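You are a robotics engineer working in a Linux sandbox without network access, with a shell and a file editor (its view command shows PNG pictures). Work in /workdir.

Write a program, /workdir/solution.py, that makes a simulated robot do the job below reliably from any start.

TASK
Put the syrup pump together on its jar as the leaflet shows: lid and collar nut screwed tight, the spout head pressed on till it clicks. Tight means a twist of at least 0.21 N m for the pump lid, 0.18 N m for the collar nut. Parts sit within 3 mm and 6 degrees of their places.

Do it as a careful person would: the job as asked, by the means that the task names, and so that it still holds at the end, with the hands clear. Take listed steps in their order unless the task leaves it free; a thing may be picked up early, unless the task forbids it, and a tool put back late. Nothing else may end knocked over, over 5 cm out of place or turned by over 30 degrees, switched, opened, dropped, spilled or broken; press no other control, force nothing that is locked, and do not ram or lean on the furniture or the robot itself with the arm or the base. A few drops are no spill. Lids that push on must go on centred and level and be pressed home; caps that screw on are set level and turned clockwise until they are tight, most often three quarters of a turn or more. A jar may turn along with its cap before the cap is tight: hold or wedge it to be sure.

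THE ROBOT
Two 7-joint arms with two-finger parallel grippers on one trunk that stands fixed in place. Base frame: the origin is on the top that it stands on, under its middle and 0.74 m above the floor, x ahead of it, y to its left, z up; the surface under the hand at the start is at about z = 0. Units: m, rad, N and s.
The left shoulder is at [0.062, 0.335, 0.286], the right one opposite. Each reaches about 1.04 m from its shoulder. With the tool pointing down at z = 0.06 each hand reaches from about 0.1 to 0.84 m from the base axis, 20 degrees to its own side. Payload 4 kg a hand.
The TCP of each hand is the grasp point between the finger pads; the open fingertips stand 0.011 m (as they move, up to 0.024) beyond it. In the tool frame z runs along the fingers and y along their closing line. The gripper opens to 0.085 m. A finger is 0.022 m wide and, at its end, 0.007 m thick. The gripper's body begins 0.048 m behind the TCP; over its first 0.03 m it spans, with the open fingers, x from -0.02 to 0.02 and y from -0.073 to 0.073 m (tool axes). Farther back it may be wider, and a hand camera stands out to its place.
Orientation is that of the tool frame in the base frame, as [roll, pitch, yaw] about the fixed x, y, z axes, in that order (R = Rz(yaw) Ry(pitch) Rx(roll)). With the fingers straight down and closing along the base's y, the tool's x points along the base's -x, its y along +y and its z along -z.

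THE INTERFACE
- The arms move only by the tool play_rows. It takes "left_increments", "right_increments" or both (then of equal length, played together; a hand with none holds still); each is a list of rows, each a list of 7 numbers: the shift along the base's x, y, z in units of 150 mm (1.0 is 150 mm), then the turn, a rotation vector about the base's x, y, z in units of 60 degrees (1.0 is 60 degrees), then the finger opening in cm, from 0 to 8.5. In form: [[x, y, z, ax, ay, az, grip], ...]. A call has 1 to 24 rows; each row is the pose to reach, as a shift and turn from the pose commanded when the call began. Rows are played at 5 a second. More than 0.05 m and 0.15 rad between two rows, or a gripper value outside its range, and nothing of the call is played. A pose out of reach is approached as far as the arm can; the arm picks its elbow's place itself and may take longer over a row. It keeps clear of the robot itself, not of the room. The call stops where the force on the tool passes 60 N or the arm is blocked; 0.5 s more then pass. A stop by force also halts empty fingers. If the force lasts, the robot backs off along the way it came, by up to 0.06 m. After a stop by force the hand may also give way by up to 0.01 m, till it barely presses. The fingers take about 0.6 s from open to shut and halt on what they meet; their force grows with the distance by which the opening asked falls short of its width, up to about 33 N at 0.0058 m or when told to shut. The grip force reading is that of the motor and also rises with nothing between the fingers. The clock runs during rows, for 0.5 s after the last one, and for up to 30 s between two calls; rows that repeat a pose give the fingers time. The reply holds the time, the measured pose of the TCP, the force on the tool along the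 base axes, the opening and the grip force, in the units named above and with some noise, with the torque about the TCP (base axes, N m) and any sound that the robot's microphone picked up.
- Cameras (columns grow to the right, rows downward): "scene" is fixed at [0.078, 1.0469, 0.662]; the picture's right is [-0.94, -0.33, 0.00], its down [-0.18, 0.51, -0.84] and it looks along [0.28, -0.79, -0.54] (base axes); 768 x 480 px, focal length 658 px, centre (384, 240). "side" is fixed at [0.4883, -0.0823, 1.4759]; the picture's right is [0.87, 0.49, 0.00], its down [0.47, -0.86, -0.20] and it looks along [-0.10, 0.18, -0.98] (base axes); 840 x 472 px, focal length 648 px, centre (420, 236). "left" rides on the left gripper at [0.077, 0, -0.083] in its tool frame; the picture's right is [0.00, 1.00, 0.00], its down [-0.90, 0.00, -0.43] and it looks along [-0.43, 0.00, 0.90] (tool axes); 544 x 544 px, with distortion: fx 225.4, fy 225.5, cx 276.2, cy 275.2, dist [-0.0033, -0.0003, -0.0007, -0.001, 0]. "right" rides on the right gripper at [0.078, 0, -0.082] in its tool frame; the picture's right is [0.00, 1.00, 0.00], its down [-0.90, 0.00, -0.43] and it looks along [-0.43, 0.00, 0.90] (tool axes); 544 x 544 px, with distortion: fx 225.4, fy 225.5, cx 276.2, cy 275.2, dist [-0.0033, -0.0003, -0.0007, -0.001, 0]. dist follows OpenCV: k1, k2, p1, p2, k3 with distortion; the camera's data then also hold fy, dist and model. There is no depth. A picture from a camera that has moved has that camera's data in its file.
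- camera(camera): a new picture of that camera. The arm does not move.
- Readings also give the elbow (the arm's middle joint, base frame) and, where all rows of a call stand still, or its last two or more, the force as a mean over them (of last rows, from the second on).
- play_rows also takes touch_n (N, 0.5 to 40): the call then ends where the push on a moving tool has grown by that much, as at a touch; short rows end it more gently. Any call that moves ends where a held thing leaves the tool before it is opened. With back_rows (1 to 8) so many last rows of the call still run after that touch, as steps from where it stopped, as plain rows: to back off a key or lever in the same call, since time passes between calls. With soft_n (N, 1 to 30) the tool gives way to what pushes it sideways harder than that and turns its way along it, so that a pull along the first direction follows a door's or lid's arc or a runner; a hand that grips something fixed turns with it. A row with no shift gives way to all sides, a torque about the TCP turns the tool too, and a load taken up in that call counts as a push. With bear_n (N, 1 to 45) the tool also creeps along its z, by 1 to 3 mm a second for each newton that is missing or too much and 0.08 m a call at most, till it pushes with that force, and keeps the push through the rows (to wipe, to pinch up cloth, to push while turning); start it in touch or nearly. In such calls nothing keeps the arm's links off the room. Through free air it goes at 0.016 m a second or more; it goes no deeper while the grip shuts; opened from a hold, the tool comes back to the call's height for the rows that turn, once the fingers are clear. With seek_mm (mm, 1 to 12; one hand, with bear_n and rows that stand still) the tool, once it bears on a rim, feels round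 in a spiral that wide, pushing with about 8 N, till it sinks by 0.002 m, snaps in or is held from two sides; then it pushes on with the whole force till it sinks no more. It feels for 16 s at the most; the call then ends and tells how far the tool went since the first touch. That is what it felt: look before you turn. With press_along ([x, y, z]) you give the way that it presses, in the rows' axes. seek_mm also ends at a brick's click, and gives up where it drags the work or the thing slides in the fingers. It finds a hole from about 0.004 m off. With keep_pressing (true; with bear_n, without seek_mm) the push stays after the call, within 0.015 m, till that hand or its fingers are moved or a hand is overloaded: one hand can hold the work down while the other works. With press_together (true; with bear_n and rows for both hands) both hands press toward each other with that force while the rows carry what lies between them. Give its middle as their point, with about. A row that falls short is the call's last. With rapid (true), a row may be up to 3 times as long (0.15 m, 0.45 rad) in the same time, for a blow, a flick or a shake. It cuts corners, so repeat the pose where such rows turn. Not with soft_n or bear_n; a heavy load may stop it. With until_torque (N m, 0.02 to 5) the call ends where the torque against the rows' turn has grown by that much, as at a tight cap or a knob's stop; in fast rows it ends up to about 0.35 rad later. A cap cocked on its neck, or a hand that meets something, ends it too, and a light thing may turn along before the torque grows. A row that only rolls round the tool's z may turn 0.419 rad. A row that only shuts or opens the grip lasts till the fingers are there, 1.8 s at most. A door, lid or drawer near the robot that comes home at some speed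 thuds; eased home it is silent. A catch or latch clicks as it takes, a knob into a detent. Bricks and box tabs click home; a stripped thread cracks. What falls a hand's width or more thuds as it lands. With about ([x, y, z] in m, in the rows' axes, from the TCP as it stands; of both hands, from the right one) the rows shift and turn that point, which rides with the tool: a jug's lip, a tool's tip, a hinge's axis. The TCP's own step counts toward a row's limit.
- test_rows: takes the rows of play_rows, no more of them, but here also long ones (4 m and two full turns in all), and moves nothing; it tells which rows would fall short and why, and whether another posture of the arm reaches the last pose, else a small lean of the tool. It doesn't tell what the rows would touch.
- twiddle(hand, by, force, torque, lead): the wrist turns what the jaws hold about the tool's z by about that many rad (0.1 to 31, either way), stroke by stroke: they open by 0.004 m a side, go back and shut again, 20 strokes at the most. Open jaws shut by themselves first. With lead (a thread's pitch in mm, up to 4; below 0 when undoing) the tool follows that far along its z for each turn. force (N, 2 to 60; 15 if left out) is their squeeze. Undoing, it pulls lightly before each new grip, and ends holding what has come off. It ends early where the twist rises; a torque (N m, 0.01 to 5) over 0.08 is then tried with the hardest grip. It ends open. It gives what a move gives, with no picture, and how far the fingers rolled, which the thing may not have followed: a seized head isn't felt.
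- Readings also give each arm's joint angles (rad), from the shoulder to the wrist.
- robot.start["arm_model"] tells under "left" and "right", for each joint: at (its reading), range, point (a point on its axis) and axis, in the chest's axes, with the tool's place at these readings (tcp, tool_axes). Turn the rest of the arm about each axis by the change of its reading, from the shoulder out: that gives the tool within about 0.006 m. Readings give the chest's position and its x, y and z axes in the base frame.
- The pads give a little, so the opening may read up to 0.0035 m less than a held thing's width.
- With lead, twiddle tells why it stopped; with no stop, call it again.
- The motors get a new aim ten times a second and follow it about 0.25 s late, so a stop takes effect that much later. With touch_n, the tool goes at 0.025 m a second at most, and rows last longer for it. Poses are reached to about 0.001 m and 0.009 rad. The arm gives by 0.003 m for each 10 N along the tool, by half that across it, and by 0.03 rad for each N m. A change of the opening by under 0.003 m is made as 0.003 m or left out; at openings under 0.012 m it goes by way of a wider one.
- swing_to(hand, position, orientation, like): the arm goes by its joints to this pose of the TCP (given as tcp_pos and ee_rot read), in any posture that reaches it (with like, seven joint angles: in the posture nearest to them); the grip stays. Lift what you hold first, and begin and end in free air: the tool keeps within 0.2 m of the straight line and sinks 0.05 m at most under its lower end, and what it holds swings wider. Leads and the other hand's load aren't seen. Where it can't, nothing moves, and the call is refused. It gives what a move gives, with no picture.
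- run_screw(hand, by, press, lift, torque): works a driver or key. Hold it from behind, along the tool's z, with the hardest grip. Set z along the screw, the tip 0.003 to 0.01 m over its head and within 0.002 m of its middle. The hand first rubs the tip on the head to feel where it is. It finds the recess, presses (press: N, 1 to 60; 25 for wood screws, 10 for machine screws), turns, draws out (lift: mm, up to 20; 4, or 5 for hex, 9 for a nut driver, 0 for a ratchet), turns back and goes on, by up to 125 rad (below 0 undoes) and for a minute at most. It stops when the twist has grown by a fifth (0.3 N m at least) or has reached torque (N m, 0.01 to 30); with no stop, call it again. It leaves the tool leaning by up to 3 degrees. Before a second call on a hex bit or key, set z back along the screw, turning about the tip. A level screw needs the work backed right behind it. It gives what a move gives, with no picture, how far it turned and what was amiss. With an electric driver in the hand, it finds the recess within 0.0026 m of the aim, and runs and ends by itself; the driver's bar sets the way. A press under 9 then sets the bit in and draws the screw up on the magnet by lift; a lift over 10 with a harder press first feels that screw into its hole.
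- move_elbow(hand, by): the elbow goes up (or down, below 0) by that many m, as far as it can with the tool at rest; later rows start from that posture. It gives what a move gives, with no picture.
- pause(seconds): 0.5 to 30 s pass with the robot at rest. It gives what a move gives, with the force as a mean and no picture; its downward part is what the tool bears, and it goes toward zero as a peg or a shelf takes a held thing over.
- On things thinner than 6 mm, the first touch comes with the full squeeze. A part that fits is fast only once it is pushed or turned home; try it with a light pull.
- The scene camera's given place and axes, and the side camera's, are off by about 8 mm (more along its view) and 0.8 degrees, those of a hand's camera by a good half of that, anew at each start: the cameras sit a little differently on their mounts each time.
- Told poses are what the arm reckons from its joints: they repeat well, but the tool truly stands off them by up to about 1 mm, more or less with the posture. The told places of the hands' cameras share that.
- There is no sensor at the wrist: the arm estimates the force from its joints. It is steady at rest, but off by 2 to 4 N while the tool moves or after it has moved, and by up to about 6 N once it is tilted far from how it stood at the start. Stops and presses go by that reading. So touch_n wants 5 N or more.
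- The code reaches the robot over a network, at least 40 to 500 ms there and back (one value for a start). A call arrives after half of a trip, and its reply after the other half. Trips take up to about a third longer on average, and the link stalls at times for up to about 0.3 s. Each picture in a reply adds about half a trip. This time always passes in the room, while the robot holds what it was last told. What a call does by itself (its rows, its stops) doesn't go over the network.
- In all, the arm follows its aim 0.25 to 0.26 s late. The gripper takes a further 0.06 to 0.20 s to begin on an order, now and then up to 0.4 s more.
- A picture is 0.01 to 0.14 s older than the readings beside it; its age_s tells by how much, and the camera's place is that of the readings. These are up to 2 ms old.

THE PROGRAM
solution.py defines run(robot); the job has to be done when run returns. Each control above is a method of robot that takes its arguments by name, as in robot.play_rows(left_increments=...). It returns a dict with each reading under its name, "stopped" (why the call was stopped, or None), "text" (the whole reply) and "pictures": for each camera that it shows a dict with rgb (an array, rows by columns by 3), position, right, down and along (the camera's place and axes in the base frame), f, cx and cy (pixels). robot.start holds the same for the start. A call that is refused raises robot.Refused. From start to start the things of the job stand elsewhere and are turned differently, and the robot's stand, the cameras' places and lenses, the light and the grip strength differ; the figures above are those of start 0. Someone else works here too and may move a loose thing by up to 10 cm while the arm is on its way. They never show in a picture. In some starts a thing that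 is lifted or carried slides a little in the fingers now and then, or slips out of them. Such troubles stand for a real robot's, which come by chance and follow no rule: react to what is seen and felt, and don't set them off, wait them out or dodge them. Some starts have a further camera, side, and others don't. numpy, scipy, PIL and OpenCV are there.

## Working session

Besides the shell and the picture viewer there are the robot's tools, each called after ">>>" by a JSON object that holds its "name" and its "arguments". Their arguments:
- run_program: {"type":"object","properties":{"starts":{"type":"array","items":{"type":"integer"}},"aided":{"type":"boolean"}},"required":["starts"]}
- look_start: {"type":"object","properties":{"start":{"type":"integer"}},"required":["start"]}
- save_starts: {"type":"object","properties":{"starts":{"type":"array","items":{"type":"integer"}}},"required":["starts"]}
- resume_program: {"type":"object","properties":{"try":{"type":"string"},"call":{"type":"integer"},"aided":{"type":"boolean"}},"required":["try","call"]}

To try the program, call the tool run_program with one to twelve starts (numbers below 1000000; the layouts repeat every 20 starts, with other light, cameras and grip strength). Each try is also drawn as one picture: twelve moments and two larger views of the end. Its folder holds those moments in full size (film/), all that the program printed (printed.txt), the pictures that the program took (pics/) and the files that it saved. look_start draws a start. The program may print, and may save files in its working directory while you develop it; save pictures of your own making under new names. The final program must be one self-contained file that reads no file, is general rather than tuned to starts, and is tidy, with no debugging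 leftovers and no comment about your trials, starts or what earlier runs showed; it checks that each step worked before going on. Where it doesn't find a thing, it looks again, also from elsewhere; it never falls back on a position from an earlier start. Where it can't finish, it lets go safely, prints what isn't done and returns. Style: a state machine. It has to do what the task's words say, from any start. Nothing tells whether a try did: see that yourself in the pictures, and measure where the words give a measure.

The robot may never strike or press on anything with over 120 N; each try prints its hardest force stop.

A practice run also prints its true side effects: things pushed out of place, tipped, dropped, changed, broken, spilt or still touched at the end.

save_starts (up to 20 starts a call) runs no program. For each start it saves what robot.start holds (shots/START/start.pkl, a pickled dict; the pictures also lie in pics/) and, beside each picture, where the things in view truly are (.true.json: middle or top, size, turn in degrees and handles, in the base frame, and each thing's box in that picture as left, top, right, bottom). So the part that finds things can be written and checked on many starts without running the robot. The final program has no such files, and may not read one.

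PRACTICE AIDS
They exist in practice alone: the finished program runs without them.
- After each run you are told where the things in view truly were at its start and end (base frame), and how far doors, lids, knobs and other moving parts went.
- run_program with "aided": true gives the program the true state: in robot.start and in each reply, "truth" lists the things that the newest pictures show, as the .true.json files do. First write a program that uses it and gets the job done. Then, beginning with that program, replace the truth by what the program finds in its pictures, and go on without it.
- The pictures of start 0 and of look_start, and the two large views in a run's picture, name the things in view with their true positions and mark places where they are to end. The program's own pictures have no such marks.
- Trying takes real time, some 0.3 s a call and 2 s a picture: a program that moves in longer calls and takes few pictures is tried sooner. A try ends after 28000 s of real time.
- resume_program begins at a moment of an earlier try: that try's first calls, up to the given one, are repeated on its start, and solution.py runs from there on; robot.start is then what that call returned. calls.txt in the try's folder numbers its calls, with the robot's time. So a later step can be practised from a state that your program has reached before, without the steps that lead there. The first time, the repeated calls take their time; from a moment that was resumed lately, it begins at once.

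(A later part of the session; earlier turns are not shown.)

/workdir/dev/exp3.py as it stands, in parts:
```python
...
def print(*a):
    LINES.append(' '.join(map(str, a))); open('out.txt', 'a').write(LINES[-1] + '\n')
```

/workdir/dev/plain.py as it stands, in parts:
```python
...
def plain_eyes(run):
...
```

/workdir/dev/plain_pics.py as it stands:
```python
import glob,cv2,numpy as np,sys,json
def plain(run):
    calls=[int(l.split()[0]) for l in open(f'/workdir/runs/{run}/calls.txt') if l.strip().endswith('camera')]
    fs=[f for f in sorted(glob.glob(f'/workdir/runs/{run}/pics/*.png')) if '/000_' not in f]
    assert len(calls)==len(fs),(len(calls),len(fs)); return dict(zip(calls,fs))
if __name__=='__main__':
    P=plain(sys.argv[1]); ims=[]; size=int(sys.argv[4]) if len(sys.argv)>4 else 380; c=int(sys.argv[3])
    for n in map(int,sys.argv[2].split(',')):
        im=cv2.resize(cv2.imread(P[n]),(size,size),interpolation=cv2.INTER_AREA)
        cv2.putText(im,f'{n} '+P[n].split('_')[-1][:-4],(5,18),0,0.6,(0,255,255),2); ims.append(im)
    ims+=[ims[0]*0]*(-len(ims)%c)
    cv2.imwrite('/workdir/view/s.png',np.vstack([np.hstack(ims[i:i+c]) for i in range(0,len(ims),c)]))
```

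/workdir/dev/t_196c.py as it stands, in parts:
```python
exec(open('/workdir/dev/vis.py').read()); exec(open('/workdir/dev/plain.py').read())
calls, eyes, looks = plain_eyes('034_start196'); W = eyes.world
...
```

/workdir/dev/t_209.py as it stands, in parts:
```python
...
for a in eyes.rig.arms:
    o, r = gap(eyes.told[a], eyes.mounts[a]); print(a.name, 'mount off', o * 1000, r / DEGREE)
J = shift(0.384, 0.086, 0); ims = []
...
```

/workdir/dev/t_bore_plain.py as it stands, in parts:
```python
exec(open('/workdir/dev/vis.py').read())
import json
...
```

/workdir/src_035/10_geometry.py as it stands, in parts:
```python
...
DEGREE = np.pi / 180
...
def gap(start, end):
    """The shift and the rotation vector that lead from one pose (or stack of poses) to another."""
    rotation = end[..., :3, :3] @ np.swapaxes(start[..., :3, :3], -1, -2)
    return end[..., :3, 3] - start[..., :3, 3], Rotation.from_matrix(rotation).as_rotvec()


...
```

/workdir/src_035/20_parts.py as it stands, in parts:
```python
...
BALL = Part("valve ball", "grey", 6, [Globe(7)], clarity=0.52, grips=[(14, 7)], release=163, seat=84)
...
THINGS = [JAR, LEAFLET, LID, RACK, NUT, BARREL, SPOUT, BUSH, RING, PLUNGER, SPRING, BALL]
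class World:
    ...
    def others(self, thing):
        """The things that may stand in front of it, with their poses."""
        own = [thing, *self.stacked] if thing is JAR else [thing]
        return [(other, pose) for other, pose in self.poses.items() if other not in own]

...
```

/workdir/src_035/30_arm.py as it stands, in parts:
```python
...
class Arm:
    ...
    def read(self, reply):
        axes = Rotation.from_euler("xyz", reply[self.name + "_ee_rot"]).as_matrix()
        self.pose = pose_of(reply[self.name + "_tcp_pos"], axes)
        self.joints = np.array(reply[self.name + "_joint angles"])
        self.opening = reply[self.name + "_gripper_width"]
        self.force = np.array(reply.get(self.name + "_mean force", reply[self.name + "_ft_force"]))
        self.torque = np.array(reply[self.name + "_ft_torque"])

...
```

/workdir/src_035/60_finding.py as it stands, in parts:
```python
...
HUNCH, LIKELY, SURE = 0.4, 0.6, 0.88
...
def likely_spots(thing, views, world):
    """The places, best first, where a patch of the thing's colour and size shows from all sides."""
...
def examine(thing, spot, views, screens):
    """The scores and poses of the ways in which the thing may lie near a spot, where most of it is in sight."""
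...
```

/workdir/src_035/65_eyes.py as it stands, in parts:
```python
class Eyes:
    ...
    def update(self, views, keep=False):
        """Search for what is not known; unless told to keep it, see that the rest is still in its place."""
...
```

>>> {"name": "run_program", "arguments": {"starts": [220,221,222,223,224,225,226,227,228,229,230,231]}}

```text
start 220: the program ran to its end; ended at 696 s after 329 calls; force stops 0; side effects: none; picture: runs/043_start220/film.png
truly, at the start (base frame, m): syrup jar middle [0.421, 0.135, 0.058], turned -1.0 degrees; pump barrel middle [0.252, -0.164, 0.022], turned 13.0 degrees; valve ball middle [0.213, 0.24, 0.007], turned -9.0 degrees; pump spring middle [0.541, -0.06, 0.023], turned -37.0 degrees; pump plunger middle [0.301, -0.089, 0.054], turned -106.0 degrees; guide bush middle [0.357, 0.237, 0.013], turned 88.0 degrees; portion ring middle [0.303, 0.306, 0.008], turned -176.0 degrees; pump lid middle [0.446, 0.49, 0.022], turned -153.0 degrees; collar nut middle [0.231, 0.319, 0.014], turned -176.0 degrees; spout head middle [0.175, 0.153, 0.013], turned -60.0 degrees; drain rack middle [0.308, -0.065, 0.027], turned -106.0 degrees; leaflet middle [0.645, 0.49, 0.133], turned -91.0 degrees
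truly, at the end (base frame, m): syrup jar middle [0.423, 0.135, 0.058], turned -2.0 degrees; pump barrel middle [0.423, 0.135, 0.088], turned -139.0 degrees; pump spring middle [0.424, 0.135, 0.109], turned -37.0 degrees; pump plunger middle [0.424, 0.135, 0.177], turned -151.0 degrees; guide bush middle [0.424, 0.135, 0.162], turned 103.0 degrees; portion ring middle [0.424, 0.135, 0.182], turned -146.0 degrees; pump lid middle [0.423, 0.135, 0.127], turned 26.0 degrees; collar nut middle [0.423, 0.135, 0.15], turned -152.0 degrees; spout head middle [0.456, 0.134, 0.225], turned -2.0 degrees
the pump is put together

start 221: the program ran to its end; ended at 887 s after 423 calls; force stops 0; side effects: none; picture: runs/043_start221/film.png
truly, at the start (base frame, m): syrup jar middle [0.413, 0.131, 0.058], turned -116.0 degrees; pump barrel middle [0.251, -0.233, 0.016], turned 153.0 degrees; pump spring middle [0.269, 0.054, 0.023], turned -42.0 degrees; pump plunger middle [0.255, -0.145, 0.054], turned 155.0 degrees; guide bush middle [0.116, -0.2, 0.013], turned -56.0 degrees; portion ring middle [0.296, 0.003, 0.008], turned -2.0 degrees; pump lid middle [0.619, 0.045, 0.022], turned -53.0 degrees; collar nut middle [0.681, -0.132, 0.014], turned 79.0 degrees; spout head middle [0.799, 0.02, 0.013], turned 101.0 degrees; leaflet middle [0.665, -0.336, 0.133], turned 172.0 degrees; drain rack middle [0.277, -0.156, 0.027], turned 155.0 degrees
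truly, at the end (base frame, m): syrup jar middle [0.414, 0.131, 0.058], turned -116.0 degrees; pump barrel middle [0.414, 0.13, 0.088], turned -169.0 degrees; pump spring middle [0.414, 0.13, 0.109], turned -49.0 degrees; pump plunger middle [0.414, 0.13, 0.177], turned 89.0 degrees; guide bush middle [0.414, 0.13, 0.162], turned -178.0 degrees; portion ring middle [0.414, 0.13, 0.182], turned 0.0 degrees; pump lid middle [0.414, 0.131, 0.127], turned 154.0 degrees; collar nut middle [0.414, 0.131, 0.15], turned 132.0 degrees; spout head middle [0.4, 0.101, 0.224], turned -116.0 degrees
approach: the pump lid is not where it was
align: a move ended early: stopped in row 5 (left hand): the held thing left the tool; the commanded pose is now the measured one
the pump is put together

start 222: the program ran to its end; ended at 680 s after 327 calls; force stops 0; side effects: none; picture: runs/043_start222/film.png
truly, at the start (base frame, m): syrup jar middle [0.484, 0.009, 0.058], turned -173.0 degrees; pump barrel middle [0.374, -0.157, 0.014], turned 127.0 degrees; valve ball middle [0.589, -0.192, 0.007], turned -43.0 degrees; pump spring middle [0.42, -0.2, 0.023], turned 19.0 degrees; pump plunger middle [0.216, -0.148, 0.054], turned -172.0 degrees; guide bush middle [0.081, 0.048, 0.013], turned 157.0 degrees; portion ring middle [0.308, -0.01, 0.008], turned 70.0 degrees; pump lid middle [0.725, -0.113, 0.022], turned -83.0 degrees; collar nut middle [0.593, 0.133, 0.014], turned -168.0 degrees; spout head middle [0.756, 0.004, 0.013], turned 1.0 degrees; drain rack middle [0.241, -0.144, 0.027], turned -172.0 degrees
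truly, at the end (base frame, m): syrup jar middle [0.485, 0.01, 0.058], turned -173.0 degrees; pump barrel middle [0.485, 0.01, 0.088], turned 59.0 degrees; valve ball middle [0.485, 0.01, 0.092], turned 22.0 degrees; pump spring middle [0.485, 0.011, 0.109], turned 2.0 degrees; pump plunger middle [0.485, 0.01, 0.177], turned -103.0 degrees; guide bush middle [0.485, 0.01, 0.162], turned -173.0 degrees; portion ring middle [0.485, 0.01, 0.182], turned 25.0 degrees; pump lid middle [0.485, 0.01, 0.127], turned 110.0 degrees; collar nut middle [0.485, 0.01, 0.15], turned 156.0 degrees; spout head middle [0.453, 0.007, 0.223], turned -174.0 degrees
the pump is put together

start 223: the program ran to its end; ended at 937 s after 487 calls; force stops 0; side effects: none; picture: runs/043_start223/film.png
truly, at the start (base frame, m): syrup jar middle [0.49, -0.107, 0.058], turned 8.0 degrees; pump barrel middle [0.174, -0.17, 0.014], turned -80.0 degrees; pump spring middle [0.48, 0.006, 0.023], turned -69.0 degrees; pump plunger middle [0.171, -0.016, 0.054], turned 160.0 degrees; guide bush middle [0.472, 0.126, 0.013], turned 81.0 degrees; portion ring middle [0.33, 0.127, 0.008], turned 128.0 degrees; pump lid middle [0.7, -0.103, 0.022], turned 31.0 degrees; collar nut middle [0.589, 0.195, 0.014], turned 30.0 degrees; spout head middle [0.83, -0.029, 0.013], turned -75.0 degrees; drain rack middle [0.195, -0.024, 0.027], turned 160.0 degrees; leaflet middle [0.796, -0.325, 0.133], turned 177.0 degrees
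truly, at the end (base frame, m): syrup jar middle [0.49, -0.107, 0.058], turned 8.0 degrees; pump barrel middle [0.491, -0.106, 0.088], turned -153.0 degrees; pump spring middle [0.491, -0.105, 0.109], turned -83.0 degrees; guide bush middle [0.49, -0.106, 0.162], turned 33.0 degrees; portion ring middle [0.49, -0.106, 0.182], turned 159.0 degrees; pump lid middle [0.49, -0.107, 0.127], turned -101.0 degrees; collar nut middle [0.49, -0.107, 0.15], turned -32.0 degrees; spout head middle [0.522, -0.102, 0.224], turned 7.0 degrees
align: the pump lid slipped out of the fingers
set_down: a move ended early: stopped in row 6 (right hand): the held thing left the tool; the commanded pose is now the measured one
align: a move ended early: stopped in row 5 (right hand): the held thing left the tool; the commanded pose is now the measured one
the pump is put together

start 224: the program ran to its end; ended at 574 s after 342 calls; force stops 0; side effects: none; picture: runs/043_start224/film.png
truly, at the start (base frame, m): syrup jar middle [0.174, -0.012, 0.058], turned 79.0 degrees; pump barrel middle [0.293, -0.306, 0.014], turned -89.0 degrees; valve ball middle [0.215, -0.289, 0.007], turned 9.0 degrees; pump spring middle [0.252, -0.205, 0.023], turned -66.0 degrees; pump plunger middle [0.349, -0.206, 0.054], turned -93.0 degrees; guide bush middle [0.523, -0.121, 0.013], turned 121.0 degrees; portion ring middle [0.17, -0.171, 0.008], turned -82.0 degrees; pump lid middle [0.162, 0.194, 0.022], turned 85.0 degrees; collar nut middle [0.236, 0.385, 0.014], turned -131.0 degrees; spout head middle [0.413, 0.063, 0.013], turned -138.0 degrees; drain rack middle [0.351, -0.181, 0.027], turned -93.0 degrees; leaflet middle [0.461, 0.402, 0.133], turned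 -79.0 degrees
truly, at the end (base frame, m): syrup jar middle [0.174, -0.012, 0.058], turned 79.0 degrees; pump barrel middle [0.174, -0.012, 0.088], turned -107.0 degrees; valve ball middle [0.174, -0.012, 0.091], turned 178.0 degrees; pump spring middle [0.175, -0.013, 0.109], turned -75.0 degrees; pump plunger middle [0.174, -0.012, 0.177], turned -90.0 degrees; guide bush middle [0.174, -0.012, 0.162], turned -149.0 degrees; portion ring middle [0.174, -0.012, 0.182], turned -128.0 degrees; pump lid middle [0.174, -0.012, 0.127], turned -61.0 degrees; collar nut middle [0.174, -0.012, 0.15], turned -124.0 degrees; spout head middle [0.178, 0.02, 0.224], turned 83.0 degrees
the pump is put together

start 225: the program ran to its end; ended at 583 s after 316 calls; force stops 0; side effects: none; picture: runs/043_start225/film.png
truly, at the start (base frame, m): syrup jar middle [0.195, 0.096, 0.058], turned -156.0 degrees; pump barrel middle [0.511, -0.142, 0.014], turned 105.0 degrees; valve ball middle [0.289, 0.229, 0.007], turned -61.0 degrees; pump spring middle [0.407, 0.169, 0.023], turned -105.0 degrees; pump plunger middle [0.449, -0.008, 0.054], turned -93.0 degrees; guide bush middle [0.277, -0.033, 0.013], turned -28.0 degrees; portion ring middle [0.28, -0.107, 0.008], turned -22.0 degrees; pump lid middle [0.302, 0.368, 0.022], turned 88.0 degrees; collar nut middle [0.219, 0.25, 0.014], turned -27.0 degrees; spout head middle [0.131, 0.532, 0.013], turned 34.0 degrees; leaflet middle [0.565, 0.4, 0.133], turned -92.0 degrees; drain rack middle [0.45, 0.016, 0.027], turned -93.0 degrees
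truly, at the end (base frame, m): syrup jar middle [0.195, 0.096, 0.058], turned -156.0 degrees; pump barrel middle [0.196, 0.096, 0.088], turned 155.0 degrees; pump plunger middle [0.196, 0.096, 0.177], turned -152.0 degrees; guide bush middle [0.196, 0.096, 0.162], turned -16.0 degrees; portion ring middle [0.197, 0.096, 0.182], turned -53.0 degrees; pump lid middle [0.195, 0.096, 0.127], turned -116.0 degrees; collar nut middle [0.195, 0.096, 0.15], turned -25.0 degrees; spout head middle [0.167, 0.084, 0.224], turned -157.0 degrees
the pump is put together

start 226: the program ran to its end; ended at 588 s after 342 calls; force stops 0; side effects: none; picture: runs/043_start226/film.png
truly, at the start (base frame, m): syrup jar middle [0.373, 0.082, 0.058], turned -80.0 degrees; pump barrel middle [0.434, -0.132, 0.016], turned -27.0 degrees; valve ball middle [0.431, -0.383, 0.007], turned 87.0 degrees; pump spring middle [0.489, -0.291, 0.023], turned 59.0 degrees; pump plunger middle [0.371, -0.21, 0.054], turned -91.0 degrees; guide bush middle [0.219, -0.306, 0.013], turned -83.0 degrees; portion ring middle [0.442, -0.273, 0.008], turned -125.0 degrees; pump lid middle [0.374, 0.304, 0.022], turned -87.0 degrees; collar nut middle [0.192, 0.177, 0.014], turned 124.0 degrees; spout head middle [0.194, 0.044, 0.013], turned -132.0 degrees; leaflet middle [0.629, 0.252, 0.133], turned -94.0 degrees; drain rack middle [0.372, -0.185, 0.027], turned -91.0 degrees
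truly, at the end (base frame, m): syrup jar middle [0.373, 0.082, 0.058], turned -80.0 degrees; pump barrel middle [0.372, 0.082, 0.088], turned 62.0 degrees; pump spring middle [0.373, 0.083, 0.109], turned 79.0 degrees; pump plunger middle [0.373, 0.082, 0.177], turned -76.0 degrees; guide bush middle [0.372, 0.082, 0.162], turned -99.0 degrees; portion ring middle [0.373, 0.082, 0.182], turned -124.0 degrees; pump lid middle [0.373, 0.082, 0.127], turned 100.0 degrees; collar nut middle [0.373, 0.082, 0.15], turned 87.0 degrees; spout head middle [0.377, 0.05, 0.224], turned -82.0 degrees
the pump is put together

start 227: the program ran to its end; ended at 572 s after 313 calls; force stops 0; side effects: none; picture: runs/043_start227/film.png
truly, at the start (base frame, m): syrup jar middle [0.257, 0.205, 0.058], turned -45.0 degrees; pump barrel middle [0.329, -0.202, 0.014], turned 163.0 degrees; valve ball middle [0.228, -0.136, 0.007], turned 91.0 degrees; pump spring middle [0.403, 0.017, 0.023], turned 124.0 degrees; pump plunger middle [0.424, -0.162, 0.054], turned -107.0 degrees; guide bush middle [0.318, -0.147, 0.013], turned -120.0 degrees; portion ring middle [0.174, 0.062, 0.008], turned -142.0 degrees; pump lid middle [0.266, 0.427, 0.022], turned 49.0 degrees; collar nut middle [0.562, 0.111, 0.014], turned 9.0 degrees; spout head middle [0.428, 0.178, 0.013], turned -110.0 degrees; leaflet middle [0.638, 0.409, 0.133], turned -90.0 degrees; drain rack middle [0.432, -0.138, 0.027], turned -107.0 degrees
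truly, at the end (base frame, m): syrup jar middle [0.257, 0.204, 0.058], turned -45.0 degrees; pump barrel middle [0.256, 0.204, 0.088], turned 134.0 degrees; valve ball middle [0.256, 0.204, 0.091], turned 117.0 degrees; pump spring middle [0.256, 0.203, 0.109], turned 160.0 degrees; pump plunger middle [0.256, 0.203, 0.177], turned -33.0 degrees; guide bush middle [0.256, 0.204, 0.162], turned -47.0 degrees; portion ring middle [0.257, 0.203, 0.182], turned -156.0 degrees; pump lid middle [0.257, 0.204, 0.127], turned -165.0 degrees; collar nut middle [0.257, 0.204, 0.15], turned 33.0 degrees; spout head middle [0.278, 0.18, 0.224], turned -46.0 degrees
the pump is put together

start 228: the program ran to its end; ended at 554 s after 322 calls; force stops 0; side effects: none; picture: runs/043_start228/film.png
truly, at the start (base frame, m): syrup jar middle [0.274, 0.041, 0.058], turned -86.0 degrees; pump barrel middle [0.331, -0.34, 0.014], turned -36.0 degrees; valve ball middle [0.188, -0.103, 0.007], turned -76.0 degrees; pump spring middle [0.561, -0.142, 0.023], turned -16.0 degrees; pump plunger middle [0.329, -0.186, 0.054], turned -88.0 degrees; guide bush middle [0.415, -0.23, 0.013], turned -130.0 degrees; portion ring middle [0.269, -0.288, 0.008], turned 75.0 degrees; pump lid middle [0.332, 0.223, 0.022], turned 6.0 degrees; collar nut middle [0.156, 0.282, 0.014], turned -1.0 degrees; spout head middle [0.503, -0.036, 0.013], turned -59.0 degrees; leaflet middle [0.637, 0.293, 0.133], turned -89.0 degrees; drain rack middle [0.328, -0.161, 0.027], turned -88.0 degrees
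truly, at the end (base frame, m): syrup jar middle [0.274, 0.041, 0.058], turned -86.0 degrees; pump barrel middle [0.273, 0.042, 0.088], turned -139.0 degrees; valve ball middle [0.273, 0.042, 0.091], turned -122.0 degrees; pump spring middle [0.273, 0.043, 0.109], turned 0.0 degrees; pump plunger middle [0.274, 0.042, 0.177], turned -77.0 degrees; guide bush middle [0.274, 0.042, 0.162], turned -130.0 degrees; portion ring middle [0.274, 0.042, 0.182], turned 61.0 degrees; pump lid middle [0.274, 0.041, 0.127], turned -161.0 degrees; collar nut middle [0.274, 0.041, 0.15], turned 41.0 degrees; spout head middle [0.275, 0.01, 0.225], turned -87.0 degrees
the pump is put together

start 229: the program ran to its end; ended at 649 s after 369 calls; force stops 0; side effects: none; picture: runs/043_start229/film.png
truly, at the start (base frame, m): syrup jar middle [0.384, 0.086, 0.058], turned -90.0 degrees; pump barrel middle [0.251, 0.051, 0.014], turned 161.0 degrees; valve ball middle [0.437, -0.016, 0.007], turned 36.0 degrees; pump spring middle [0.281, -0.167, 0.023], turned 126.0 degrees; pump plunger middle [0.428, -0.225, 0.054], turned -78.0 degrees; guide bush middle [0.327, -0.065, 0.013], turned 158.0 degrees; portion ring middle [0.273, -0.229, 0.008], turned 0.0 degrees; pump lid middle [0.411, 0.307, 0.022], turned -22.0 degrees; collar nut middle [0.219, -0.077, 0.014], turned -111.0 degrees; spout head middle [0.251, 0.246, 0.013], turned 159.0 degrees; drain rack middle [0.423, -0.2, 0.027], turned -78.0 degrees; leaflet middle [0.648, 0.344, 0.133], turned -85.0 degrees
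truly, at the end (base frame, m): syrup jar middle [0.384, 0.086, 0.058], turned -90.0 degrees; pump barrel middle [0.384, 0.086, 0.088], turned 80.0 degrees; valve ball middle [0.384, 0.086, 0.091], turned -76.0 degrees; pump spring middle [0.384, 0.086, 0.109], turned 106.0 degrees; pump plunger middle [0.384, 0.086, 0.177], turned -40.0 degrees; guide bush middle [0.385, 0.086, 0.162], turned -160.0 degrees; portion ring middle [0.385, 0.086, 0.182], turned -55.0 degrees; pump lid middle [0.384, 0.086, 0.127], turned 111.0 degrees; collar nut middle [0.384, 0.086, 0.15], turned -176.0 degrees; spout head middle [0.383, 0.054, 0.224], turned -91.0 degrees; drain rack middle [0.423, -0.2, 0.027], turned -78.0 degrees
align: swing_to was refused: it found no way there; nothing moved
the pump is put together

start 230: the program ran to its end; ended at 875 s after 448 calls; force stops 0; side effects: none; picture: runs/043_start230/film.png
truly, at the start (base frame, m): syrup jar middle [0.352, 0.222, 0.058], turned 90.0 degrees; pump barrel middle [0.146, -0.002, 0.014], turned -89.0 degrees; valve ball middle [0.343, -0.238, 0.007], turned 65.0 degrees; pump spring middle [0.18, 0.115, 0.023], turned -78.0 degrees; pump plunger middle [0.309, -0.032, 0.054], turned -105.0 degrees; guide bush middle [0.539, 0.086, 0.013], turned 104.0 degrees; portion ring middle [0.27, -0.157, 0.008], turned -136.0 degrees; pump lid middle [0.347, 0.384, 0.022], turned 83.0 degrees; collar nut middle [0.194, 0.225, 0.014], turned 11.0 degrees; spout head middle [0.152, 0.451, 0.013], turned -132.0 degrees; leaflet middle [0.541, 0.367, 0.133], turned -90.0 degrees; drain rack middle [0.315, -0.007, 0.027], turned -105.0 degrees
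truly, at the end (base frame, m): syrup jar middle [0.352, 0.223, 0.058], turned 91.0 degrees; pump barrel middle [0.352, 0.223, 0.088], turned -22.0 degrees; valve ball middle [0.352, 0.223, 0.091], turned 56.0 degrees; pump spring middle [0.352, 0.223, 0.109], turned -80.0 degrees; pump plunger middle [0.352, 0.223, 0.177], turned 108.0 degrees; guide bush middle [0.353, 0.223, 0.162], turned 149.0 degrees; portion ring middle [0.353, 0.223, 0.182], turned -46.0 degrees; pump lid middle [0.352, 0.223, 0.127], turned -97.0 degrees; collar nut middle [0.352, 0.223, 0.15], turned -21.0 degrees; spout head middle [0.352, 0.255, 0.224], turned 90.0 degrees; leaflet middle [0.541, 0.367, 0.133], turned -90.0 degrees
align: a move ended early: stopped in row 5 (left hand): the held thing left the tool; the commanded pose is now the measured one
align: a move ended early: stopped in row 18 (right hand): the held thing left the tool; the commanded pose is now the measured one
the pump is put together

start 231: the program ran to its end; ended at 1340 s after 596 calls; force stops 0; side effects: none; picture: runs/043_start231/film.png
truly, at the start (base frame, m): syrup jar middle [0.34, 0.076, 0.058], turned -95.0 degrees; pump barrel middle [0.397, -0.227, 0.016], turned 49.0 degrees; valve ball middle [0.246, -0.231, 0.007], turned -121.0 degrees; pump spring middle [0.439, -0.031, 0.023], turned -173.0 degrees; pump plunger middle [0.463, -0.24, 0.054], turned -109.0 degrees; guide bush middle [0.176, -0.007, 0.013], turned 178.0 degrees; portion ring middle [0.333, -0.111, 0.008], turned 120.0 degrees; pump lid middle [0.36, 0.278, 0.022], turned -81.0 degrees; collar nut middle [0.192, 0.116, 0.014], turned 48.0 degrees; spout head middle [0.177, 0.433, 0.013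], turned 117.0 degrees; drain rack middle [0.472, -0.217, 0.027], turned -109.0 degrees
truly, at the end (base frame, m): syrup jar middle [0.341, 0.075, 0.058], turned -96.0 degrees; pump barrel middle [0.34, 0.075, 0.088], turned -69.0 degrees; pump spring middle [0.339, 0.075, 0.109], turned -164.0 degrees; pump plunger middle [0.34, 0.076, 0.177], turned -27.0 degrees; guide bush middle [0.34, 0.076, 0.162], turned 118.0 degrees; portion ring middle [0.34, 0.076, 0.182], turned 104.0 degrees; pump lid middle [0.341, 0.075, 0.127], turned 103.0 degrees; collar nut middle [0.341, 0.075, 0.15], turned 16.0 degrees; spout head middle [0.338, 0.044, 0.223], turned -93.0 degrees
align: the syrup jar is not where it was
insert: the pump plunger stands 7 mm high
approach: the guide bush is not where it was
the pump is put together
```

```bash
cd /workdir; grep camera runs/043_start231/calls.txt | awk '{printf "%s:%s ", $1, $2}'; echo; grep camera runs/043_start224/calls.txt | tail -22 | awk '{printf "%s:%s ", $1, $2}'; echo; grep -n "def label_bearing" -A32 src/60_finding.py
```

```text
5:8.3 8:12.9 11:17.5 14:22.3 17:26.6 20:31.3 23:36.0 26:40.6 31:83.4 35:92.2 38:98.4 42:106.6 46:113.9 50:122.2 54:129.8 57:134.6 61:172.9 65:184.8 69:192.8 73:202.9 76:207.6 80:217.0 84:225.2 88:233.6 91:238.9 95:247.5 98:252.9 101:259.8 104:263.1 111:272.9 114:276.2 121:284.9 124:290.0 127:292.7 154:362.8 158:373.4 161:377.8 164:381.0 172:396.0 176:403.7 184:415.6 187:420.3 190:425.1 193:429.7 197:439.7 200:444.4 203:449.1 206:453.7 210:493.5 213:497.8 216:500.8 223:512.7 226:515.9 229:519.1 239:538.6 242:543.5 246:554.4 250:561.2 254:568.8 257:574.4 260:580.2 264:589.3 267:595.0 271:632.8 275:643.3 279:651.9 283:662.7 286:667.6 290:677.6 294:685.8 298:694.1 301:698.8 305:707.4 308:712.6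 312:750.0 315:753.8 318:756.3 325:767.2 333:776.0 338:791.0 341:794.4 348:805.2 356:816.5 360:829.2 363:834.7 366:837.8 373:848.5 382:876.4 392:896.7 396:910.5 399:913.5 403:924.8 407:931.5 410:936.1 413:940.8 417:951.5 421:961.3 424:966.1 427:970.8 431:1002.4 434:1009.3 437:1016.0 441:1026.8 444:1031.1 447:1033.9 454:1043.8 464:1076.9 468:1088.1 471:1091.0 478:1101.0 485:1112.6 488:1119.8 491:1122.4 532:1227.0 537:1241.1 540:1243.7 547:1254.0 554:1264.5 557:1268.1 562:1279.8 565:1282.5 570:1299.9 573:1303.9 576:1307.3 583:1320.5 592:1332.8 595:1336.0 
191:317.6 194:319.9 201:329.6 208:340.1 212:350.4 215:352.6 222:362.8 229:373.6 233:382.8 236:384.8 287:500.2 290:506.4 293:508.4 300:516.7 307:526.0 310:529.0 313:531.2 317:540.5 320:543.4 328:555.7 338:568.6 341:570.8 
203:def label_bearing(sightings):
204-    """The direction that the jar's dark label faces, or None as long as no end of it has been seen well.
205-
206-    Each sighting is a view, with the jar's pose as it shows there.
207-    """
208-    out, votes = heading(np.arange(360) * DEGREE), np.zeros(360)
209-    for view, jar in sightings:
210-        facing, light = np.sum(unit((view.eye - jar[:3, 3] - out * JAR.size)[:, :2]) * out[:, :2], axis=1), []
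211-        for height in (0.027, 0.040, 0.079, 0.092):
212-            points = jar[:3, 3] + out * JAR.size + UP * height
213-            pixels = view.project(points)[None].astype(np.float32)
214-            seen = view.sees(points, [(LID, jar @ shift(z=LID.seat))]) & (facing > 0.3)
215-            light.append(np.where(seen, cv2.remap(view.shades()[..., 2], pixels, None, cv2.INTER_LINEAR)[0], np.nan))
216-        darker = np.fmax(*np.clip([light[0] - light[1], light[3] - light[2]], 0, 0.7))
217-        votes += np.nan_to_num(darker / 0.35 - 1) * facing
218-    cover = ndimage.uniform_filter1d(votes, LABEL_DEGREES, mode="wrap") * LABEL_DEGREES
219-    best = np.argmax(cover)
220-    distinct = cover[best] - max(cover[best - 8], cover[(best + 8) % 360])
221-    return best * DEGREE if cover[best] > 8 and distinct > 3 else None
```

View /workdir/runs/043_start231/film.png

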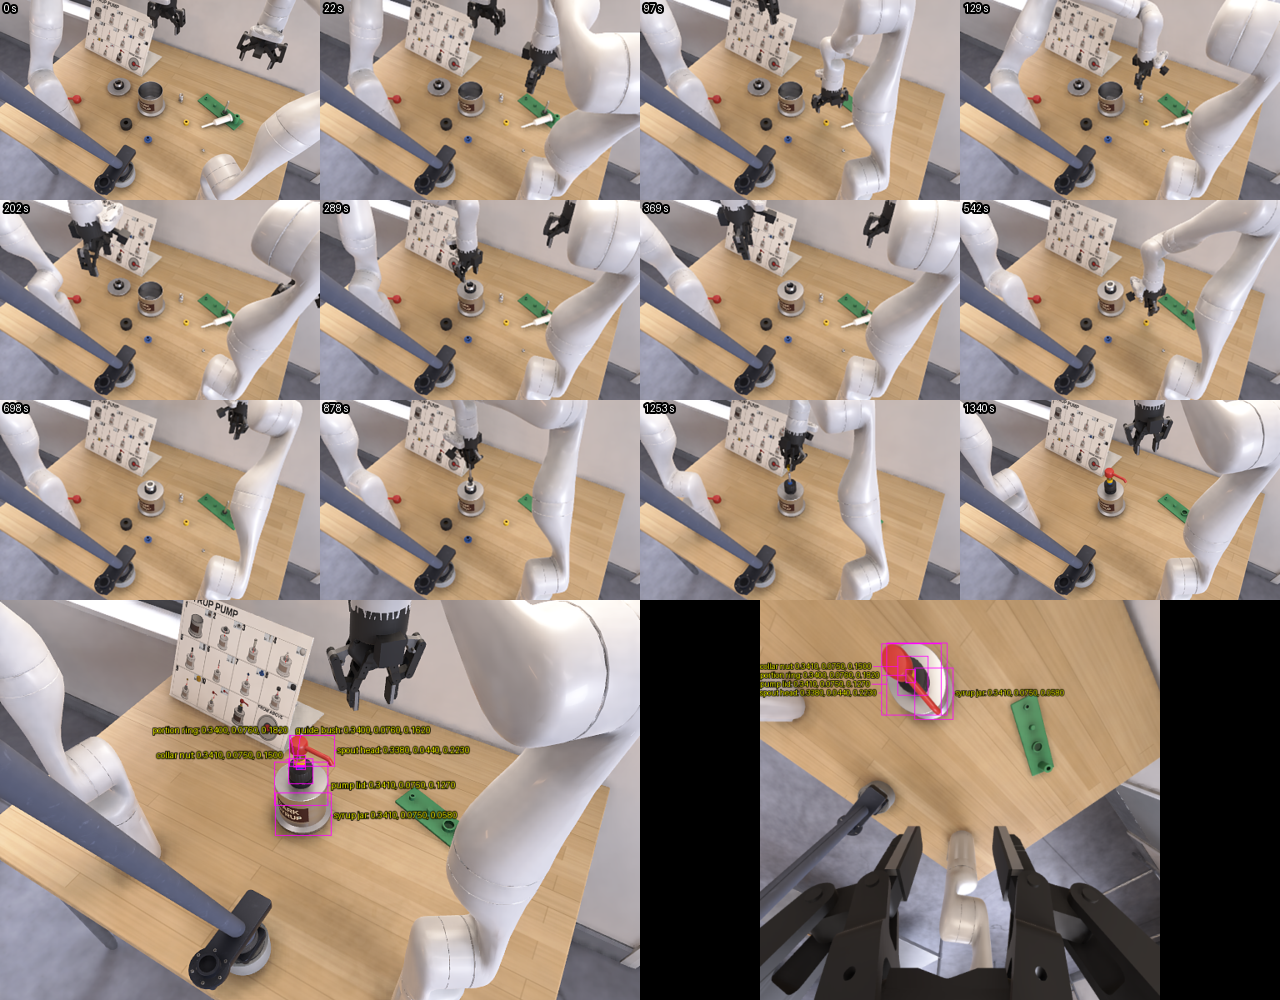

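>>> {"name": "save_starts", "arguments": {"starts": [224,231,229,214]}}

```text
shots/224: start.pkl, pics/000_scene.true.json, pics/000_right.true.json, pics/000_left.true.json, pics/000_side.true.json
shots/231: start.pkl, pics/000_scene.true.json, pics/000_right.true.json, pics/000_left.true.json, pics/000_side.true.json
shots/229: start.pkl, pics/000_scene.true.json, pics/000_right.true.json, pics/000_left.true.json, pics/000_side.true.json
shots/214: start.pkl, pics/000_scene.true.json, pics/000_right.true.json, pics/000_left.true.json, pics/000_side.true.json
```

```bash
cd /workdir && python3 dev/plain_pics.py 041_start209 33 1 >/dev/null; python3 dev/plain_pics.py 043_start231 5,8,17,20,31,35,104,172,176,216,239,242 4 400
```

```text
(no output)
```

View /workdir/view/s.png

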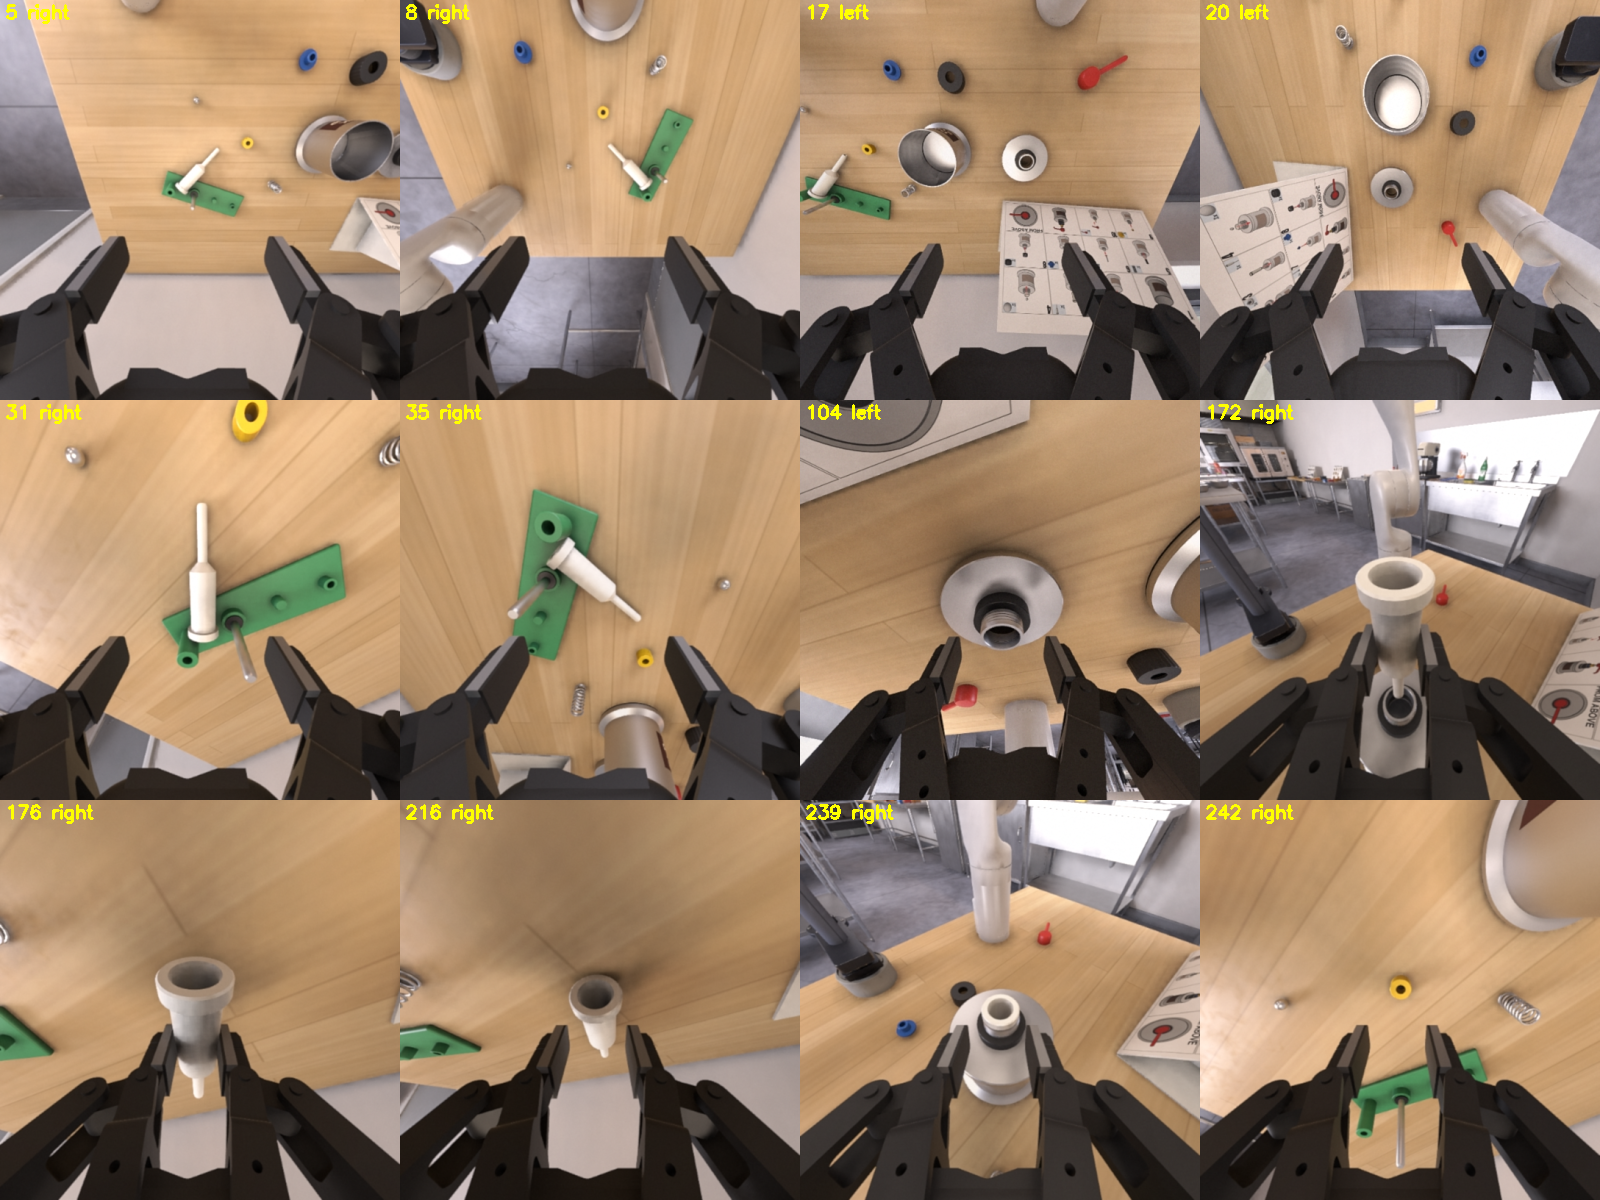

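```bash
cd /workdir && export OMP_NUM_THREADS=1 && cat > dev/t_231.py <<'E'
exec(open('/workdir/dev/vis.py').read()); exec(open('/workdir/dev/plain.py').read())
calls, eyes, looks = plain_eyes('043_start231'); W = eyes.world
V = looks([5, 8, 11, 14, 17, 20, 23, 26])
for a in eyes.rig.arms:
    o, r = gap(eyes.told[a], eyes.mounts[a]); print(a.name, 'mount off', o * 1000, r / DEGREE, 'wood', eyes.woods[a], a.glare)
eyes.update(V)
print('missing', [t.name for t in THINGS if t not in W.poses], 'hunches', np.array(eyes.hunches) * 1000)
ball = np.array([0.246, -0.231, 0.0])
print('spots', np.array(list(islice(likely_spots(BALL, V, W), 8))) * 1000)
def rep(V, name):
    f = examine(BALL, ball, V, W.others(BALL)); print(name, [(round(s, 2), p[:3, 3] * 1000) for s, p in f], 'spots', (np.array(list(islice(likely_spots(BALL, V, W), 5)))[:, :2] * 1000).round().tolist())
rep(V, 'survey')
for g in ([31], [35], [31, 35, 38], [42, 46, 50, 54, 57], [242]):
    rep(looks(g), g)
print(LIKELY, SURE, HUNCH)
E
python3 dev/t_231.py; sed -n 1,168p src/60_finding.py | sed -n 55,168p
```

```text
left mount off [ 4.36 -0.12  2.81] [-0.49  0.05 -0.  ] wood [-0.51  0.04  5.01] 0.0
right mount off [-7.94 10.04 15.38] [ 1.72 -1.12  2.36] wood [-0.53  0.04  5.08] 0.0
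missing ['drain rack', 'pump barrel', 'portion ring', 'pump plunger', 'pump spring', 'valve ball'] hunches [[ 406.88 -241.29    0.  ]
 [ 401.87 -230.88   16.15]
 [ 335.21 -112.23    0.  ]
 [ 225.    122.09    0.  ]
 [ 442.39  -35.97    0.  ]
 [ 413.65 -238.92   10.03]
 [ 443.37  -35.52   22.13]
 [ 356.2     6.77    0.  ]]
spots [[ 356.2     6.77    0.  ]
 [ 443.06  -36.61    0.  ]
 [ -75.5   -27.8     0.  ]
 [ 399.21 -234.54    0.  ]
 [  72.02 -277.16    0.  ]
 [   5.71 -275.35    0.  ]
 [ 396.42   33.65    0.  ]
 [ 435.69 -272.15    0.  ]]
survey [(np.float64(0.23), array([ 253.96, -238.32,   -0.  ]))] spots [[356.0, 7.0], [443.0, -37.0], [-75.0, -28.0], [399.0, -235.0], [72.0, -277.0]]
[31] [(np.float64(0.94), array([ 245.15, -228.29,   -0.01]))] spots [[243.0, -229.0], [363.0, -194.0], [444.0, -48.0], [469.0, -250.0], [496.0, -268.0]]
[35] [(np.float64(0.89), array([ 250.89, -222.24,   -0.  ]))] spots [[249.0, -222.0], [364.0, -184.0], [469.0, -236.0], [496.0, -214.0], [525.0, -190.0]]
[31, 35, 38] [(np.float64(0.35), array([ 248.79, -224.99,   -0.  ]))] spots [[414.0, 84.0], [467.0, 53.0], [418.0, 118.0], [464.0, -254.0], [447.0, -27.0]]
[42, 46, 50, 54, 57] [(np.float64(0.51), array([ 237.47, -228.54,   -0.  ]))] spots [[358.0, -192.0], [497.0, -310.0], [460.0, -249.0], [234.0, -231.0], [498.0, 216.0]]
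[242] [(np.float64(0.6), array([ 237.37, -240.69,    0.  ]))] spots [[396.0, 32.0], [370.0, 12.0], [444.0, -39.0], [419.0, -134.0], [475.0, -32.0]]
0.6 0.88 0.4
    for view in views:
        points, pixels, normals = view.edges(thing.shapes, pose, screens)
        skin = transform(pose, thing.skin)
        skin = view.project(skin[view.sees(skin, screens)])
        if len(points) < 6:
            continue
        moves = (view.project(centre + offsets) - view.project(centre))[:, None]
        blur = 2.0 ** np.clip(np.rint(np.log2(0.4 * step * view.focal[0] / length(centre - view.eye) + 0.5)), -0.5, 3)
        twice = np.column_stack([normals[:, 0] ** 2 - normals[:, 1] ** 2, 2 * normals[:, 0] * normals[:, 1]])
        sparse = slice(None, None, 1 + len(points) // 150)
        score = np.sum(look_up(view.grain(blur), pixels[sparse] + moves) * twice[sparse], axis=2).mean(axis=1)
        if len(skin):
            rim = cv2.convexHull(view.project(transform(pose, thing.body)).astype(np.float32))[:, 0]
            rim = np.vstack([rim + share * (np.roll(rim, 1, axis=0) - rim) for share in (0, 0.33, 0.67)])
            halo = rim + 0.1 * (rim - rim.mean(axis=0)) + 2 * unit(rim - rim.mean(axis=0))
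            inside, outside = (look_up(view.tint(thing.colour), spots + moves).mean(axis=1) for spots in (skin, halo))
            score = (score + inside - 0.7 * outside) / 2
        total += len(points) * score
        weight += len(points)
    return total.max() / weight / thing.clarity, pose_of(offsets[np.argmax(total)]) @ pose


def likely_spots(thing, views, world):
    """The places, best first, where a patch of the thing's colour and size shows from all sides."""
    grid = top_grid(world.top + [[0.015], [-0.015]], CELL)
    if RACK in world.poses and thing not in (JAR, LEAFLET):
        grid[(np.abs(transform(inverse(world.poses[RACK]), grid))[..., :2] < (0.11, 0.035)).all(axis=2), 2] = 0.008
    covers = [(other, pose) for other, pose in world.others(thing) if other is not RACK]
    if LID in world.stacked and thing is not JAR:
        grid[length(grid[..., :2] - world.poses[LID][:2, 3]) < LID.size, 2] = world.poses[LID][2, 3] + 0.0133
    level = grid + UP * {JAR.name: 0.11, LEAFLET.name: 0.06}.get(thing.name, min(thing.height / 2, 0.014))
    shown, seen = np.zeros(grid.shape[:2]), np.zeros(grid.shape[:2])
    for view in views:
        pixels = view.project(level).astype(np.float32)
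        open_ = view.block(view.free.copy(), [transform(pose, hull) for other, pose in covers for hull in other.hulls])
        in_sight = np.isinf(np.where(grid[..., 2] > 0.05, look_up(view.free, pixels), look_up(open_, pixels)))
        weight = in_sight / length(level - view.eye) ** 2
        shown += weight * cv2.remap(view.tint(thing.colour), pixels, None, cv2.INTER_LINEAR)
        seen += weight
    share = shown / (seen + 2)
    near, wide = (ndimage.uniform_filter(share, 1 + 2 * int(factor * thing.size / CELL), mode="nearest")
                  for factor in (0.7, 2.2))
    merit = near - 0.8 * wide
    if LEAFLET in world.poses and thing is not LEAFLET:
        merit[(np.abs(transform(inverse(world.poses[LEAFLET]), grid))[..., :2] < (0.21, 0.096)).all(axis=2)] = 0
    while merit.max() > 0.04:
        peak = np.unravel_index(np.argmax(merit), merit.shape)
        labels = ndimage.label((merit > 0.5 * merit[peak]) & (length(grid - grid[peak]) < 5 * thing.size))[0]
        patch = labels == labels[peak]
        yield np.r_[grid[patch].mean(axis=0)[:2], grid[peak][2]]
        merit[ndimage.distance_transform_edt(~patch) * CELL < 0.7 * thing.size] = 0


def nearest(views, point, screens=()):
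    """The five views nearest to the point; those that show it come first."""
    return sorted(views, key=lambda view: length(view.eye - point) + (not view.sees(point[None], screens)[0]))[:5]


def settle(thing, pose, views, screens, sway):
    """Fit a thing that may be off by about sway: as it would rest and, unless it stands flat, also free to lean.

    Gives the score, which is about 1 where the thing is, and the pose.
    """
    levelled, reach, finds = thing.levelled(pose), int(np.clip(sway / 0.004, 3, 10)), []
    floor = thing.lowest(pose) * (thing.lowest(pose) > 0.004)
    for loose in (False, True) if abs(pose[2, 2]) < 0.999 else (False,):
        guess = pose if loose else shift(z=floor - thing.lowest(levelled)) @ levelled
        rise, lean = (0.003, 0.08) if loose else (0.0003, 0.0003)
        ways = freedom([*sway * LEVEL, rise * UP], [*lean * LEVEL, 0.15 * UP])
        found, match = fit(thing.shapes, guess, views, ways, None, screens, (reach, reach, 3, 2, 2))
        doubt = loose * (0.04 + 18 * max(0, -thing.lowest(found)))
        finds.append((0.7 * (likeness(thing, found, views, screens)[0] + match) - doubt, found))
    return max(finds, key=score_of)


def examine(thing, spot, views, screens):
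    """The scores and poses of the ways in which the thing may lie near a spot, where most of it is in sight."""
    views = nearest(views, spot + UP * min(thing.height / 2, 0.1), screens)
    step, trials = max(0.0015, thing.size / 5), []
    for rest in thing.rests + thing.leans:
        spread = np.sqrt(np.mean(length(transform(rest, thing.cloud - thing.centre)[:, :2]) ** 2))
        count = 1 if thing.round and abs(rest[2, 2]) > 0.999 else int(np.clip(np.pi * spread / step, 8, 40))
        attitudes = [turn(z=2 * np.pi * i / count) @ rest for i in range(count)]
        sweep = [likeness(thing, thing.resting(attitude, spot), views[:3], (), step, 6) for attitude in attitudes]
        trials += sorted(sweep, key=score_of, reverse=True)[:3]
    best = max(trials, key=score_of)[0]
    finds = [settle(thing, pose @ turn(z=angle), views, screens, 3 * step)
             for score, pose in trials if score > 0.7 * best for angle in windings(thing)]
    return [(score, pose) for score, pose in finds
            if max(view.sees(transform(pose, thing.cloud), screens).mean() for view in views) > 0.45 * (thing in STEPS)]


def windings(thing):
    """The turns about its own axis in which to try a thing.

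    Which way the spring's coils begin is not kept, and the spout head may have rolled a little in the fingers.
    """
    return {SPRING: np.arange(4) * np.pi / 2, SPOUT: (0, 0.07, -0.07, 0.14, -0.14)}.get(thing, (0,))


def refind(thing, pose, views, screens, span=0.008):
    """The score and pose of a thing that should be within about span of the given pose; a round one keeps its turn."""
    views = nearest(views, transform(pose, thing.centre))
    guesses = [likeness(thing, pose @ turn(z=angle), views, screens, span / 8, 8)[1] for angle in windings(thing)]
    score, found = max((settle(thing, guess, views, screens, span / 2) for guess in [pose, *guesses]), key=score_of)
    return score, found @ turn(z=yaw_of(inverse(found) @ pose) if thing.spins else 0)


def turned_as_seen(thing, pose, views, screens):
    """The pose turned about its z as the clearest view alone shows it: views that disagree a little skew a turn."""
    ways = freedom(0.002 * LEVEL, [0.06 * UP])
    fits = [fit(thing.shapes, pose, [view], ways, None, screens, (6, 4, 3, 2, 2)) for view in views]
    return pose @ turn(z=yaw_of(inverse(pose) @ max(fits, key=lambda item: item[1])[0]))
```

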